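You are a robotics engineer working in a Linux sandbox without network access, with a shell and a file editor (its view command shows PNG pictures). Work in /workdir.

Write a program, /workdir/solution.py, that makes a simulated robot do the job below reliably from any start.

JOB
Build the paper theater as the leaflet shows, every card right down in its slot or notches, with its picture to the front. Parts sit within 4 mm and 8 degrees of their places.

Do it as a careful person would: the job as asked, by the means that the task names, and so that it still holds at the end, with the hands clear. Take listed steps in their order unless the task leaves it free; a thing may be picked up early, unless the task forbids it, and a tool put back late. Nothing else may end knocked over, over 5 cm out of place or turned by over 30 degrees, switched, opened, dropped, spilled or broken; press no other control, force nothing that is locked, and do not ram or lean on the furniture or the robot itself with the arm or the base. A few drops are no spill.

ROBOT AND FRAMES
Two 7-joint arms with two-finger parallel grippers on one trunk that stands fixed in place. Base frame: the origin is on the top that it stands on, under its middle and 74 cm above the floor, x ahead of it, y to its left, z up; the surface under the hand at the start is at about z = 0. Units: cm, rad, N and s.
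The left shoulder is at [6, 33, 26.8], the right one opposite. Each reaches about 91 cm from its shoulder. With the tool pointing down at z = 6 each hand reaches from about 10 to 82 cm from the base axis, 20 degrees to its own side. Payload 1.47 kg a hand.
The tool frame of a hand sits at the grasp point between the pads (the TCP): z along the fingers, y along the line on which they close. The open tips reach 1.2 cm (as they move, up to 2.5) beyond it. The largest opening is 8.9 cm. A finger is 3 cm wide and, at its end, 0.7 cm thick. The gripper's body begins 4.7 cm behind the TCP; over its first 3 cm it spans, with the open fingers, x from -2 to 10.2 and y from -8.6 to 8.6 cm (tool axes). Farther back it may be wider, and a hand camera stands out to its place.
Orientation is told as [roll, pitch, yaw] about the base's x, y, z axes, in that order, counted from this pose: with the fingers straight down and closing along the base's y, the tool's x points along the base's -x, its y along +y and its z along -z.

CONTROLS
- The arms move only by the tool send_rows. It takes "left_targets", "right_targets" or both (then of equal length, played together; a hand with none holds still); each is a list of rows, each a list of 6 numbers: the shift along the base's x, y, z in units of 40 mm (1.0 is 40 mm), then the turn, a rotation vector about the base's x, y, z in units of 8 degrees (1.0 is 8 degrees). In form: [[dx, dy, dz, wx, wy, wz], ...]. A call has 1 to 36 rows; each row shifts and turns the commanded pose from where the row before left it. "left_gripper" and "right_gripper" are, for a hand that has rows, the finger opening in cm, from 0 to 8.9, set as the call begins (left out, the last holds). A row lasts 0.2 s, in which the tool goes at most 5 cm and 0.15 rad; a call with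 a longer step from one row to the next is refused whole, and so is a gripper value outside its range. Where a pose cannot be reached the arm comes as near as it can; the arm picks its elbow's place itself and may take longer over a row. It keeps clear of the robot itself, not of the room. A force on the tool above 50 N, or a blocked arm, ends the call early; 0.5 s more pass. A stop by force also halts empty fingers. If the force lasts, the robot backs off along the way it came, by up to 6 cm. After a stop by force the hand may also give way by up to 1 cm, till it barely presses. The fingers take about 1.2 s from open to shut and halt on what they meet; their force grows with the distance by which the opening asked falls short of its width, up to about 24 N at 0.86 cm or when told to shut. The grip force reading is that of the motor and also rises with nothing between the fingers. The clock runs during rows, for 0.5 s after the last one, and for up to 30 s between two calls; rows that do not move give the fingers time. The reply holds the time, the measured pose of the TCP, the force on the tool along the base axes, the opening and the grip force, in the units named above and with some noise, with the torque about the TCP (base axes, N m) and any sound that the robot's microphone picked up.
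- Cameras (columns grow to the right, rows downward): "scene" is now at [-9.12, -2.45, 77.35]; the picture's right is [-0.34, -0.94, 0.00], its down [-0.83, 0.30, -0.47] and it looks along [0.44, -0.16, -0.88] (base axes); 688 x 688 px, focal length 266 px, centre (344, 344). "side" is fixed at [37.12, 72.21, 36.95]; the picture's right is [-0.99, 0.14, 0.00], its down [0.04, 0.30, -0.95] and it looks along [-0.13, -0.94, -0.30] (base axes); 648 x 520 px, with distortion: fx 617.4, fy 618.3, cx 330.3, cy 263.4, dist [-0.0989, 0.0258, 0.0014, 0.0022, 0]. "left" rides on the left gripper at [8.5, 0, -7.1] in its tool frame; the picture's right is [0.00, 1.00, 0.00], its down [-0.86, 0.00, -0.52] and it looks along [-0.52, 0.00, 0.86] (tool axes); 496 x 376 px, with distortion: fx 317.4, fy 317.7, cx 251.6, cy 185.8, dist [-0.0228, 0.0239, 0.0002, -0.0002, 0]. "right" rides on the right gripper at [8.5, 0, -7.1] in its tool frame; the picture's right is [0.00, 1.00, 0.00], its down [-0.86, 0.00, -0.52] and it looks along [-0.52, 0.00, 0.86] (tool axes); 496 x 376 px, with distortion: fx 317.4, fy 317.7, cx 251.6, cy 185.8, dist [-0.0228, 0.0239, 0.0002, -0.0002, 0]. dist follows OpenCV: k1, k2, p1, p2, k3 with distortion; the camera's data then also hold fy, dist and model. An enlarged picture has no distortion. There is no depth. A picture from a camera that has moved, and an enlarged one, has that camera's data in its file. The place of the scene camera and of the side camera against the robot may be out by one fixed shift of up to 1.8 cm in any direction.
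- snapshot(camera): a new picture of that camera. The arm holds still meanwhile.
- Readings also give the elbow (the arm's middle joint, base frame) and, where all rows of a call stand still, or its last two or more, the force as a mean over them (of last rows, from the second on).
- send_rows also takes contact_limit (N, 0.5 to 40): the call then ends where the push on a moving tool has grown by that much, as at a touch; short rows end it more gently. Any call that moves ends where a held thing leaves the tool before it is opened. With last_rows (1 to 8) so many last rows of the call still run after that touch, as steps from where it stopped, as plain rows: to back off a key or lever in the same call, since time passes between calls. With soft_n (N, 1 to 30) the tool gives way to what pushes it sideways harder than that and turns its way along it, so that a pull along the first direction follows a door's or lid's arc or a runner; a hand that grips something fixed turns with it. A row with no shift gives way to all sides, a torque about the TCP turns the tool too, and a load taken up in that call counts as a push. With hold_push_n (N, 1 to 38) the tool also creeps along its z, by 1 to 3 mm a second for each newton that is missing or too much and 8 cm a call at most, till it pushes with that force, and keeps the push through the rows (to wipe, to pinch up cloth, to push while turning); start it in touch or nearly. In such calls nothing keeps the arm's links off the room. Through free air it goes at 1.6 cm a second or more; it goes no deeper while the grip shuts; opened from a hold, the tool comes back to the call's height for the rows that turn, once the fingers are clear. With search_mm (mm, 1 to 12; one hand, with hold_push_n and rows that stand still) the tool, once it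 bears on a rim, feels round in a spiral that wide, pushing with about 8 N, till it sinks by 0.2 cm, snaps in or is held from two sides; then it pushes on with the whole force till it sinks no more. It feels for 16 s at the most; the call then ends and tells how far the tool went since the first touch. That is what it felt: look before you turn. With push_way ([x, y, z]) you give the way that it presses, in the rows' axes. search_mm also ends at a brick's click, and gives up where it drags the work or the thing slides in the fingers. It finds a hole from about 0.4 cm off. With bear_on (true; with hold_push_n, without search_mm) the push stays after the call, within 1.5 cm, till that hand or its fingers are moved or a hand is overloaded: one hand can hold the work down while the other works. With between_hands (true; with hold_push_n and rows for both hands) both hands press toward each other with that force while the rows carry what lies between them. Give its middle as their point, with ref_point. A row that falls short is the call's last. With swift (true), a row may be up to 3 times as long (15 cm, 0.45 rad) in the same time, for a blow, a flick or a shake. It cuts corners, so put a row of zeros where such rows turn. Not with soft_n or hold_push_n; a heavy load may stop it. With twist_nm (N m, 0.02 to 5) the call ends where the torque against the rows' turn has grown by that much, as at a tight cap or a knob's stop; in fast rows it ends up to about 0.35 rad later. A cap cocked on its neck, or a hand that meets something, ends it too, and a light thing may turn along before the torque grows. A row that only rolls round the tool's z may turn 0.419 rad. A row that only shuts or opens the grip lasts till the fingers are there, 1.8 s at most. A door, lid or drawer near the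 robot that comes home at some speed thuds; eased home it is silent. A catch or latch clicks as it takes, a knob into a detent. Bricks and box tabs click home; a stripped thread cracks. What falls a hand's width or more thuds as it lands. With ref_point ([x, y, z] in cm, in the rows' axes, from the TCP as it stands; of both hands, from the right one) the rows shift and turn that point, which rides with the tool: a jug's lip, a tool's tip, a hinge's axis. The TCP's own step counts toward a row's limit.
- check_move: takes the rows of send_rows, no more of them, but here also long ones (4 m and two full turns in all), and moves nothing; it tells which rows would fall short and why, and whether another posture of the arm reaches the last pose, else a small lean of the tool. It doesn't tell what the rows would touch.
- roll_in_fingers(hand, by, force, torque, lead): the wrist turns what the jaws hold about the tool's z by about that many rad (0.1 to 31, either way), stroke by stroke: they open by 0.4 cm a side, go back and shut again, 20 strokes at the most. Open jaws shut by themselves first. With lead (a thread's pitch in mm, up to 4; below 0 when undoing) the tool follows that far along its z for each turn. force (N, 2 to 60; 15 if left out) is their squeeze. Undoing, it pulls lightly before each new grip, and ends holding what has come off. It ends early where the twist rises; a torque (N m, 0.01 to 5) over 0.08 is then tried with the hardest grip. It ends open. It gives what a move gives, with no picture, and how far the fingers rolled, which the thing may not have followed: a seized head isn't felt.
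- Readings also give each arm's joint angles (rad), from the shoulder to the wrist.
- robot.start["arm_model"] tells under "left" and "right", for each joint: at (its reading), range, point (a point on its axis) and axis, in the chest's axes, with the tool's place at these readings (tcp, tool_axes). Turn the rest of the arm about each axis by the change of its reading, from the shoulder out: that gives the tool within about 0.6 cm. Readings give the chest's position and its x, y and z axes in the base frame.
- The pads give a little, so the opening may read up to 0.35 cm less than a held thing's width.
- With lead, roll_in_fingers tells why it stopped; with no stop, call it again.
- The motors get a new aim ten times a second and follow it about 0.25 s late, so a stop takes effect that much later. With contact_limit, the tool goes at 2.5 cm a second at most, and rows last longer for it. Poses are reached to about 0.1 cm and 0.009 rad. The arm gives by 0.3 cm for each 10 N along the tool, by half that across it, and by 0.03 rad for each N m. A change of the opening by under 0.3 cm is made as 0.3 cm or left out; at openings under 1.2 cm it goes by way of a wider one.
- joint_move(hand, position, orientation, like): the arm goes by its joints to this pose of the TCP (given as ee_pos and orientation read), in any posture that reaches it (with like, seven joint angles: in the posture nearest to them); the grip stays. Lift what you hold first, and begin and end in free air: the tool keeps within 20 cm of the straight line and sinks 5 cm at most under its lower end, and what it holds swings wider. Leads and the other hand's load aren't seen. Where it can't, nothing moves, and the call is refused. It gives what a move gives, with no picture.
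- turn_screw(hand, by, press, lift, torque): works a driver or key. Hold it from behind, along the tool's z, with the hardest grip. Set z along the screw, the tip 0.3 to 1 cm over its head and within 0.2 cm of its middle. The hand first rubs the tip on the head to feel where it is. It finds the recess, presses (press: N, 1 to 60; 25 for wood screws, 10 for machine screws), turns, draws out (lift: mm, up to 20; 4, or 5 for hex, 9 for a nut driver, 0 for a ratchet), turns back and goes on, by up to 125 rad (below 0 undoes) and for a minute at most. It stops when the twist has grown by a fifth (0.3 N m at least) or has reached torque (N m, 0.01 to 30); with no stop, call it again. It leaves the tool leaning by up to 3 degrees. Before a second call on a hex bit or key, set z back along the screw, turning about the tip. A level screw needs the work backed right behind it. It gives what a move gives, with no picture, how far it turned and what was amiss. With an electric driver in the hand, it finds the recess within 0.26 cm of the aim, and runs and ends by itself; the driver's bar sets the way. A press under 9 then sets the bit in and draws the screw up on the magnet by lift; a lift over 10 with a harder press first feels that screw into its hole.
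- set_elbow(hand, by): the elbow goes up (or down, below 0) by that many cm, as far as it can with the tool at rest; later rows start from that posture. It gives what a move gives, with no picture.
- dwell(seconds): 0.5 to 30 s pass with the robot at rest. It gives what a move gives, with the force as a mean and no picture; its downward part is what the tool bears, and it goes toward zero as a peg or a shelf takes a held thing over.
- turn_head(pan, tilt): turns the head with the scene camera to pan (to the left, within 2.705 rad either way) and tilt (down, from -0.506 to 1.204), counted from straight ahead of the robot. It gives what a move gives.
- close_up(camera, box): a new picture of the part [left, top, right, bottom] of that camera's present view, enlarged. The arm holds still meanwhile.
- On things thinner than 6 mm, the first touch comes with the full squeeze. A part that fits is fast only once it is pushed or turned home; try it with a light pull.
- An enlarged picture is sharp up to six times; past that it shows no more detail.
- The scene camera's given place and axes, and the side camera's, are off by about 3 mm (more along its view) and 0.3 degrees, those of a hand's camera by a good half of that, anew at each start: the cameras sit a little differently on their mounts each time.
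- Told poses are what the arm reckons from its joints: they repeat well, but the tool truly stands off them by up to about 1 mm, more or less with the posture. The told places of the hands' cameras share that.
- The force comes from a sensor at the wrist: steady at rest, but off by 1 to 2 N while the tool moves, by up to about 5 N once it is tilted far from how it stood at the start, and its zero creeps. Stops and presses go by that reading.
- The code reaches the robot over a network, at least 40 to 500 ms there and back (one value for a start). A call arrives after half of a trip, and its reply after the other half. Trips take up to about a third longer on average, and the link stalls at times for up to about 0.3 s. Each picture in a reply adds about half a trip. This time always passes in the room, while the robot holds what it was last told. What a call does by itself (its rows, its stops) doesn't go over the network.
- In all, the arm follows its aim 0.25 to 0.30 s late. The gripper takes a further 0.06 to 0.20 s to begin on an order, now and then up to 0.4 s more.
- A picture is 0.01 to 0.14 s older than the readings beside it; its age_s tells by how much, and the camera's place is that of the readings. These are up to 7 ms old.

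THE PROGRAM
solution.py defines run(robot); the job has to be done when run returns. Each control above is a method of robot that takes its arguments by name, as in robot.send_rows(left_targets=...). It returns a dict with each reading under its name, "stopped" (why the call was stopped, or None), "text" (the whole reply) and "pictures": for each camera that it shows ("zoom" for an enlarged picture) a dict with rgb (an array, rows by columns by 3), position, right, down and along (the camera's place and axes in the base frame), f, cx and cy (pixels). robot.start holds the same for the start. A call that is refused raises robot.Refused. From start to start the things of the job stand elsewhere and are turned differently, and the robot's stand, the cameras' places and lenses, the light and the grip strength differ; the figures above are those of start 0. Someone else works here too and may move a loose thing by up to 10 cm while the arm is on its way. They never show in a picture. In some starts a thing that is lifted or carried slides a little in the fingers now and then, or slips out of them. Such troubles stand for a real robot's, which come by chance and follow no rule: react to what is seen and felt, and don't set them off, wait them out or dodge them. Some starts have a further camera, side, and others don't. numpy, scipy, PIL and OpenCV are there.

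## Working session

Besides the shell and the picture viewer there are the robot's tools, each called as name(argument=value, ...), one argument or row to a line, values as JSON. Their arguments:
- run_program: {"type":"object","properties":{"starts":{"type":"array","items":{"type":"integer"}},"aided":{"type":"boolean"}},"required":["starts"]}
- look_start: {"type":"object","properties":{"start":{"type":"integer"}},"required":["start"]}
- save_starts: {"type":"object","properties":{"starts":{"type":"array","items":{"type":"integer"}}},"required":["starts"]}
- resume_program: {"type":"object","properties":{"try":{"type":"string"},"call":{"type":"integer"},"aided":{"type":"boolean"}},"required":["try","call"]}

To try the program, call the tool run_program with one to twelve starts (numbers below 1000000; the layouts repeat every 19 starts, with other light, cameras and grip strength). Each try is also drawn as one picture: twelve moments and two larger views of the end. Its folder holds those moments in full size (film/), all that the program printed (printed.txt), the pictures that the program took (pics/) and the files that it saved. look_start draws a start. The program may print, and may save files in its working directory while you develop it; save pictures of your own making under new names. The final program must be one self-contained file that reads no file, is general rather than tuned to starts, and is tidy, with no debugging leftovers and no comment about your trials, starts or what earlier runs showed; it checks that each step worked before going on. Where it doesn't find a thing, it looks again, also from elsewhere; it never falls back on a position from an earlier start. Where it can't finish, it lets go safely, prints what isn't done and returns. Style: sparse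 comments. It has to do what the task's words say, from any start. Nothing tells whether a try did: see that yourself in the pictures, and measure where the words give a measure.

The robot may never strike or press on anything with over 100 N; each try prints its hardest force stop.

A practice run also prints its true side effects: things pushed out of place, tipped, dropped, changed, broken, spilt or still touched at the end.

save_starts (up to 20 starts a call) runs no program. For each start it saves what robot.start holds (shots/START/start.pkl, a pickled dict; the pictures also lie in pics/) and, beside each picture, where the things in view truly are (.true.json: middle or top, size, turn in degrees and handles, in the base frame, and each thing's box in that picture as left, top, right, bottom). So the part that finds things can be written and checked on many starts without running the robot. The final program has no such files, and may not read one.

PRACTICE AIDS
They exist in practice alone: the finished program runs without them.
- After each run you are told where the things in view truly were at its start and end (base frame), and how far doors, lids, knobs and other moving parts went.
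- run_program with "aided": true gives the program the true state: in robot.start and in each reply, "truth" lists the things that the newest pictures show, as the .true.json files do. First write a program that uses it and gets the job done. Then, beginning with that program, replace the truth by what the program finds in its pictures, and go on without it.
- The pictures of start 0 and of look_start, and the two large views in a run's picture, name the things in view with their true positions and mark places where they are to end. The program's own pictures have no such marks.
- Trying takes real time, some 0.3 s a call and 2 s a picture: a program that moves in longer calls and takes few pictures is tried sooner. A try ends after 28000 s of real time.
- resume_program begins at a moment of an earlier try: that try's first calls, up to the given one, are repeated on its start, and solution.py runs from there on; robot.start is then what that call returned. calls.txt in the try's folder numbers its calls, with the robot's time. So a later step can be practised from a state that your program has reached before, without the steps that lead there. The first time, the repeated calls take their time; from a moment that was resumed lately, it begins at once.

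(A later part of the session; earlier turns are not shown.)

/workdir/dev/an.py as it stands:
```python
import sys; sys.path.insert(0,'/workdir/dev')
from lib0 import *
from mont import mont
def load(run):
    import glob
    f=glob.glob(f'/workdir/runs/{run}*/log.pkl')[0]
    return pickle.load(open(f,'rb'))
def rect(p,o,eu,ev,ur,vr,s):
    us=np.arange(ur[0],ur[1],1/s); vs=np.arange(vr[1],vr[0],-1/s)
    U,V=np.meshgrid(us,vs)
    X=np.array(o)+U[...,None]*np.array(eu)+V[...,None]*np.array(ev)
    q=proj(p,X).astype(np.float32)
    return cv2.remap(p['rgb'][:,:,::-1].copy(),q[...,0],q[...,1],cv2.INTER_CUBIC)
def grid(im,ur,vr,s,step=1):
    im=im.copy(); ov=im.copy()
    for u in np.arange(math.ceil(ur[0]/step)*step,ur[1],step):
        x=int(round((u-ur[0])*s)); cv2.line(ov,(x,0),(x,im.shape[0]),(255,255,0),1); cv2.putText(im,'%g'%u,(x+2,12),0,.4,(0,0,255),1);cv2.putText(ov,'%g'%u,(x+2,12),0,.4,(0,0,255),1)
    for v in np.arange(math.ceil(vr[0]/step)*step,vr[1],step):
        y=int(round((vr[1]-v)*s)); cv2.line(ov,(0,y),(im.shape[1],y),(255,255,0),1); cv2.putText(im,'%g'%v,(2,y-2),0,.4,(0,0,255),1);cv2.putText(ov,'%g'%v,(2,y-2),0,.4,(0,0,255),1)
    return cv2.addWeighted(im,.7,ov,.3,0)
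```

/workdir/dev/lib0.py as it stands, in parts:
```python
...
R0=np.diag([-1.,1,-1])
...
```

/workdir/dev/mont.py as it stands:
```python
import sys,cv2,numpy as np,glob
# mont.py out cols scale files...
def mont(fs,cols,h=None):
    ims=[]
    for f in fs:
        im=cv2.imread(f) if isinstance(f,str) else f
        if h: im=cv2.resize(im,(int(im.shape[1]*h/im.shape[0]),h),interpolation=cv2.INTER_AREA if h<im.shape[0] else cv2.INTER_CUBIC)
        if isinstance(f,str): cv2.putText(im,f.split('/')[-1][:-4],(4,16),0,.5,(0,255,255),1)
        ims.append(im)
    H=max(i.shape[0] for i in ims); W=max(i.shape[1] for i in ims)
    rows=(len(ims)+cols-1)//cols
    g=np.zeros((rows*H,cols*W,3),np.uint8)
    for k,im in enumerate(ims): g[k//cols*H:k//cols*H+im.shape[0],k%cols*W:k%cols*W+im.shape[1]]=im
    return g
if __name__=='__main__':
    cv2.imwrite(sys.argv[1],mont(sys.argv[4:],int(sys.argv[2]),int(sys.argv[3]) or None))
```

View /workdir/pics/m.png

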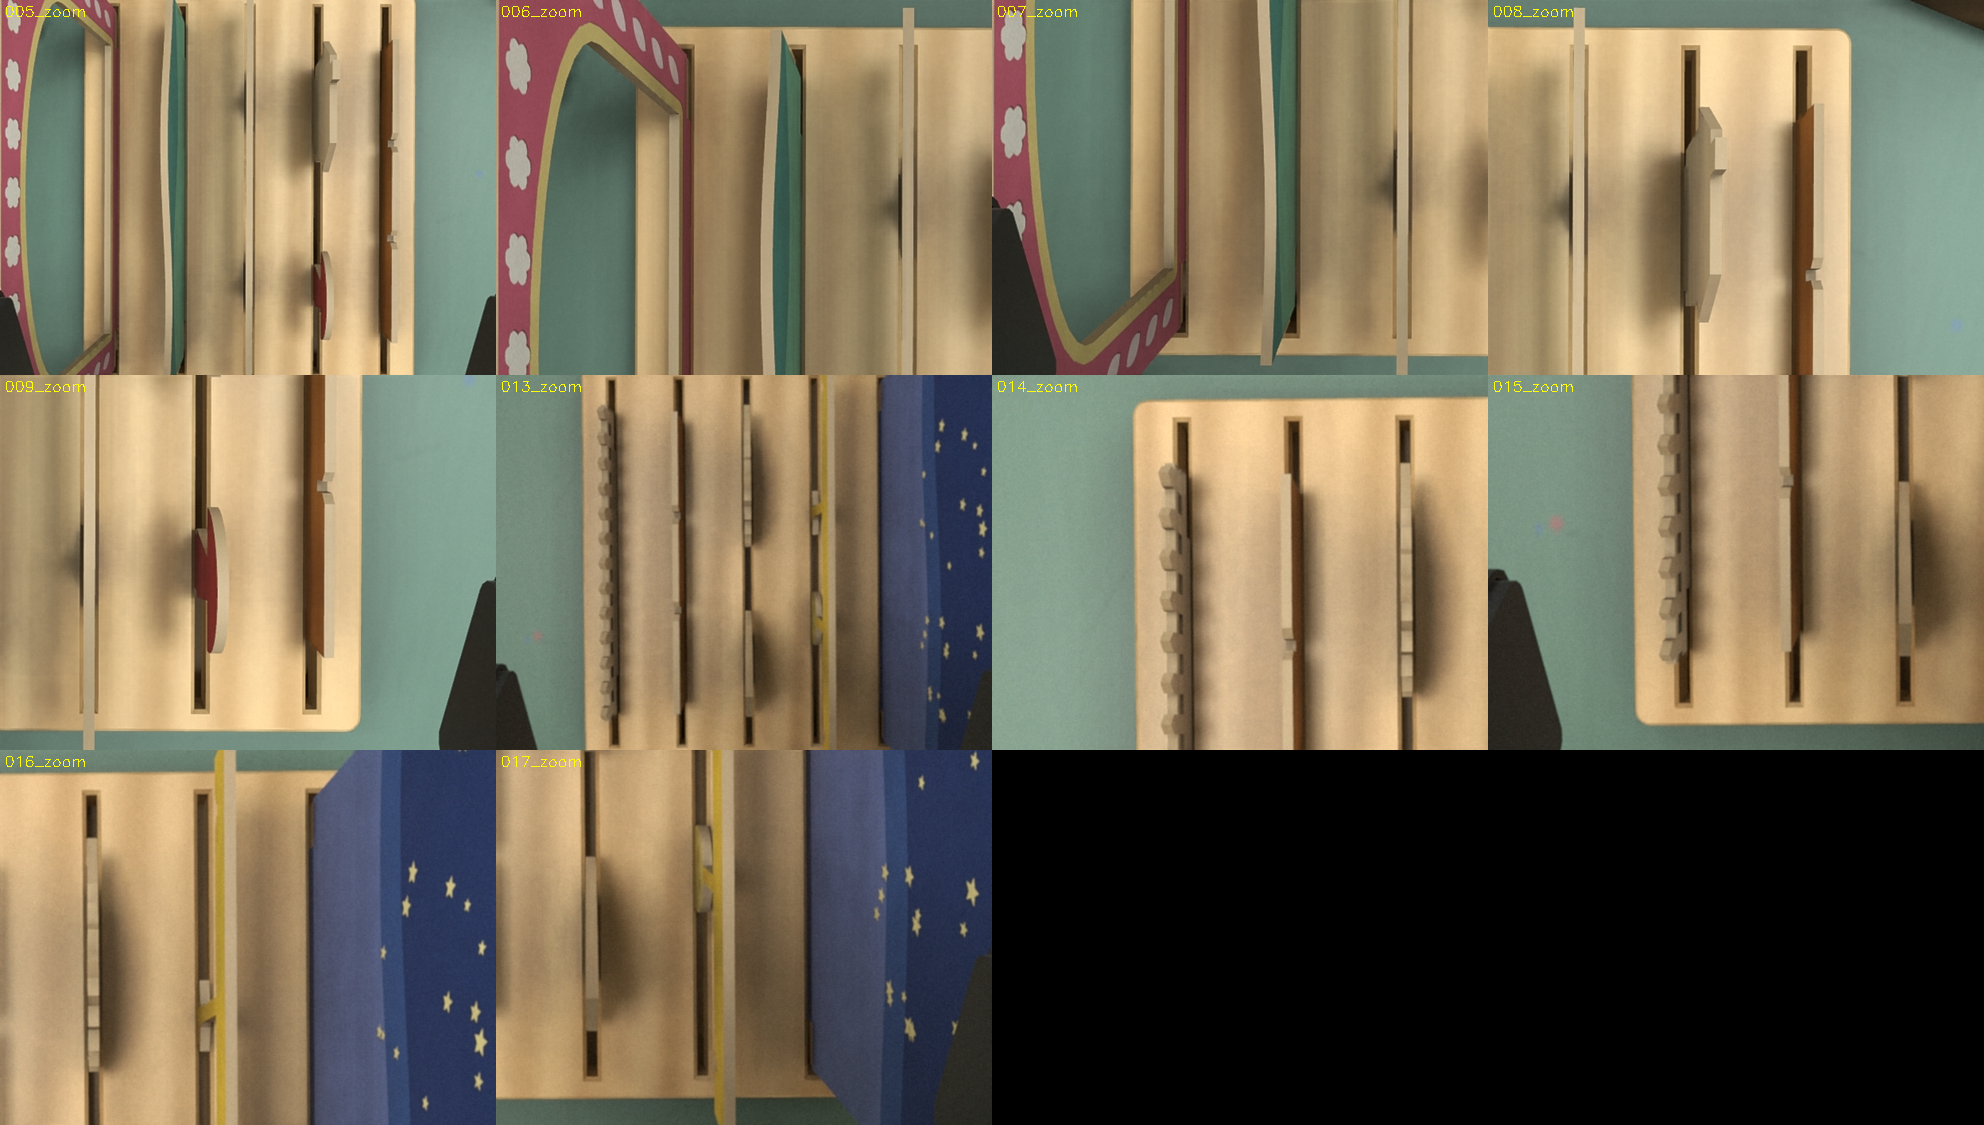

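View /workdir/pics/m2.png

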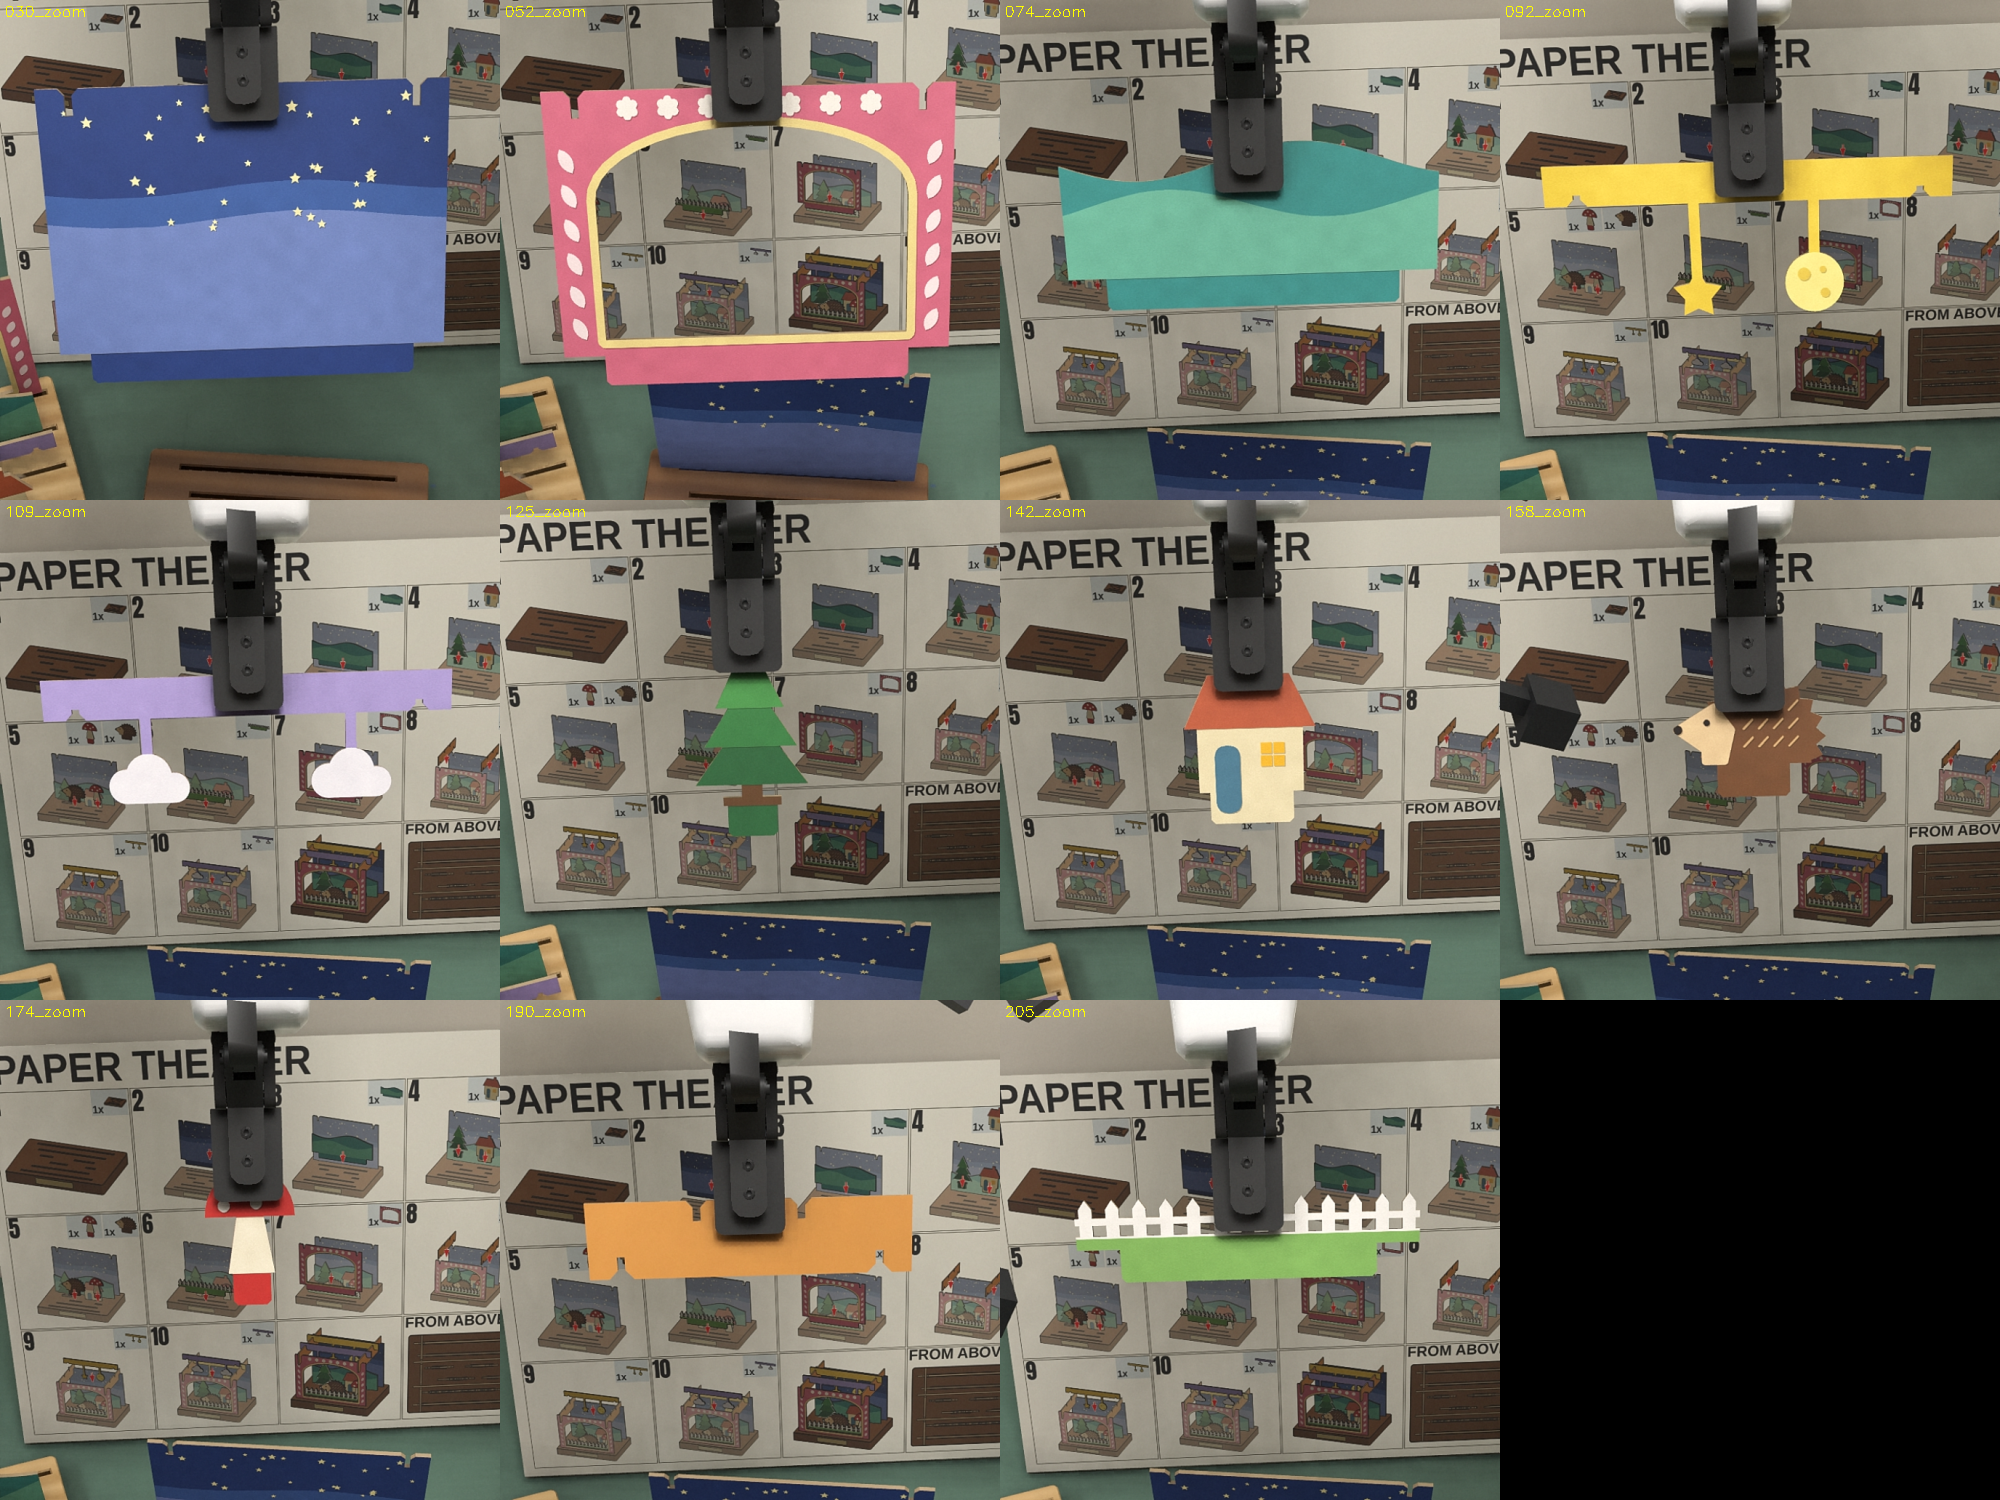

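```bash
cd /workdir; cat > dev/cards_rect.py <<'EOF'
import sys; sys.path.insert(0,'dev')
from an import *
L=load('004')
names=['sky','arch','hill','moon','cloud','pine','cottage','hedgehog','toadstool','rail','fence']
hands='right left left right left right left right left left right'.split()
out={}
k=0
for i,(n,name,a,r) in enumerate(L):
    if name=='close_up' and a['camera']=='scene':
        p=dict(r['pictures']['zoom']); h=hands[k]
        hp=L[i+1][3]['pictures'][h]
        m=L[i-1][3]; t=np.array(m[h+'_ee_pos']); R=Rot.from_euler('xyz',m[h+'_orientation']).as_matrix()@R0
        eu=R[:,0]*np.sign(-R[1,0]); ev=-R[:,2]; nn=np.cross(eu,ev)
        tr=[x for x in r['truth'] if names[k] in x['name']]
        tr=min(tr,key=lambda x:np.linalg.norm(np.array(x['centre'])-t))
        d=np.array(tr['centre'])-t
        print(names[k],np.round([d@eu,d@ev,d@nn],2),tr['size'],tr['yaw'],tr['tilt'],p['position'])
        out[names[k]]=(p,t,eu,ev,nn,d@eu,d@ev,tr['size'])
        k+=1
pickle.dump(out,open('dev/cards.pkl','wb'))
ims=[]
for nm in ('sky','arch','hill','rail'):
    p,t,eu,ev,nn,du,dv,size=out[nm]
    ims.append(grid(rect(p,t+0.15*nn,eu,ev,(-11,11),(-17,2),45),(-11,11),(-17,2),45))
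cv2.imwrite('pics/m.png',mont(ims,2))
EOF
python3 dev/cards_rect.py
```

```text
sky [-0.05 -7.88 -0.03] [19.0, 0.3, 14.0] -90.0 35 [-7.97 -0.29 78.06]
arch [ 0.12 -8.04  0.  ] [19.0, 0.3, 14.0] -90.0 35 [-7.97 -0.29 78.06]
hill [ 0.06 -4.12  0.02] [17.6, 0.3, 7.5] -90.0 35 [-7.97 -0.29 78.06]
moon [-0.08 -4.51 -0.01] [19.0, 0.3, 7.0] -90.0 35 [-7.97 -0.29 78.06]
cloud [-0.02 -3.79  0.06] [19.0, 0.3, 5.7] -90.0 35 [-7.97 -0.29 78.06]
pine [ 0.04 -5.58  0.05] [5.4, 0.3, 9.3] -90.0 35 [-7.97 -0.29 78.06]
cottage [-0.02 -4.87 -0.02] [6.2, 0.3, 7.7] -90.0 35 [-7.97 -0.29 78.06]
hedgehog [-0.07 -3.72 -0.05] [7.0, 0.3, 5.5] -90.0 35 [-7.97 -0.29 78.06]
toadstool [ 0.06 -4.21 -0.03] [4.2, 0.3, 6.3] -90.0 34 [-7.97 -0.29 78.06]
rail [-0.01 -2.74  0.03] [15.0, 0.3, 3.4] -90.0 35 [-7.97 -0.29 78.06]
fence [-0.04 -2.89 -0.02] [16.0, 0.3, 3.7] -90.0 35 [-7.97 -0.29 78.06]
```

View /workdir/pics/m.png

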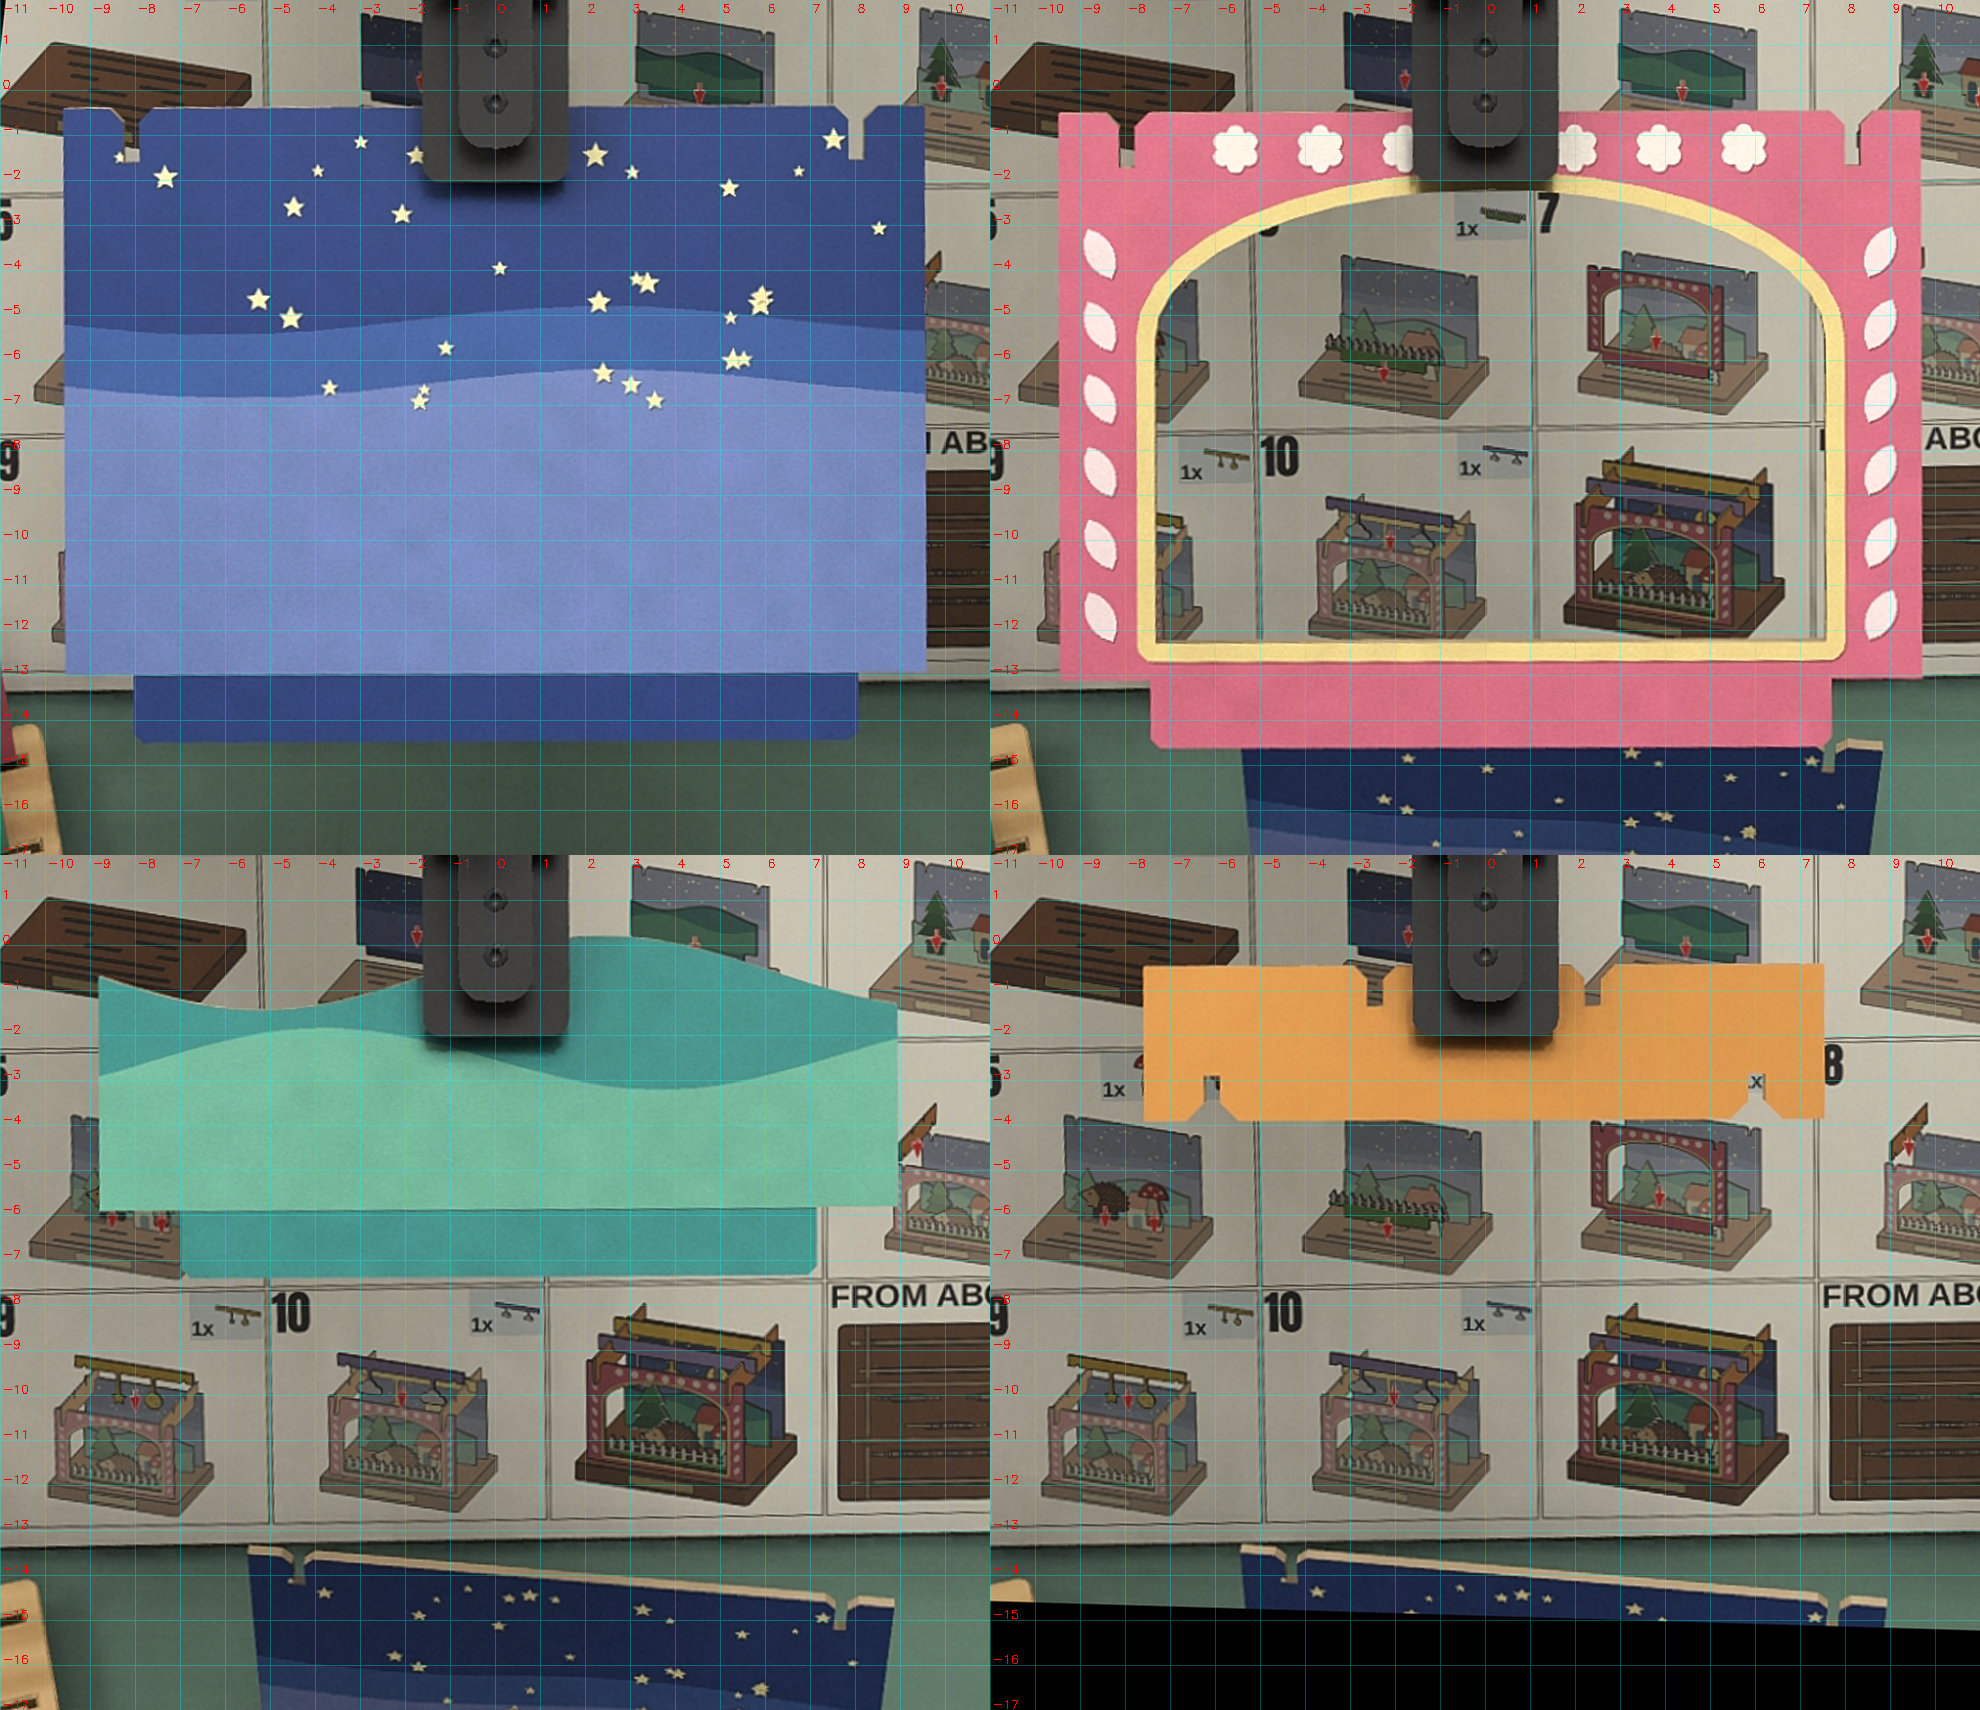

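```bash
cd /workdir; cat > dev/cards_rect2.py <<'EOF'
import sys; sys.path.insert(0,'dev')
from an import *
out=pickle.load(open('dev/cards.pkl','rb'))
def card(nm,ur,vr,s):
    p,t,eu,ev,nn,du,dv,size=out[nm]
    p=dict(p); p['position']=p['position']+0.42*nn*-1+0.0*eu
    o=t+0.15*nn+(du-0.02)*eu+(dv-size[2]/2+0.52)*ev
    return grid(rect(p,o,eu,ev,ur,vr,s),ur,vr,s)
if __name__=='__main__':
    cv2.imwrite('pics/m.png',mont([card(n,(-10,10),(-0.6,7.6),95) for n in ('moon','cloud')]+[card('fence',(-10,10),(-0.6,4.6),95)],1)[:2060])
    cv2.imwrite('pics/m2.png',mont([card(n,(-4,4),(-0.6,9.6),100) for n in ('pine','cottage','hedgehog','toadstool')],2))
EOF
python3 dev/cards_rect2.py
```

```text
(no output)
```

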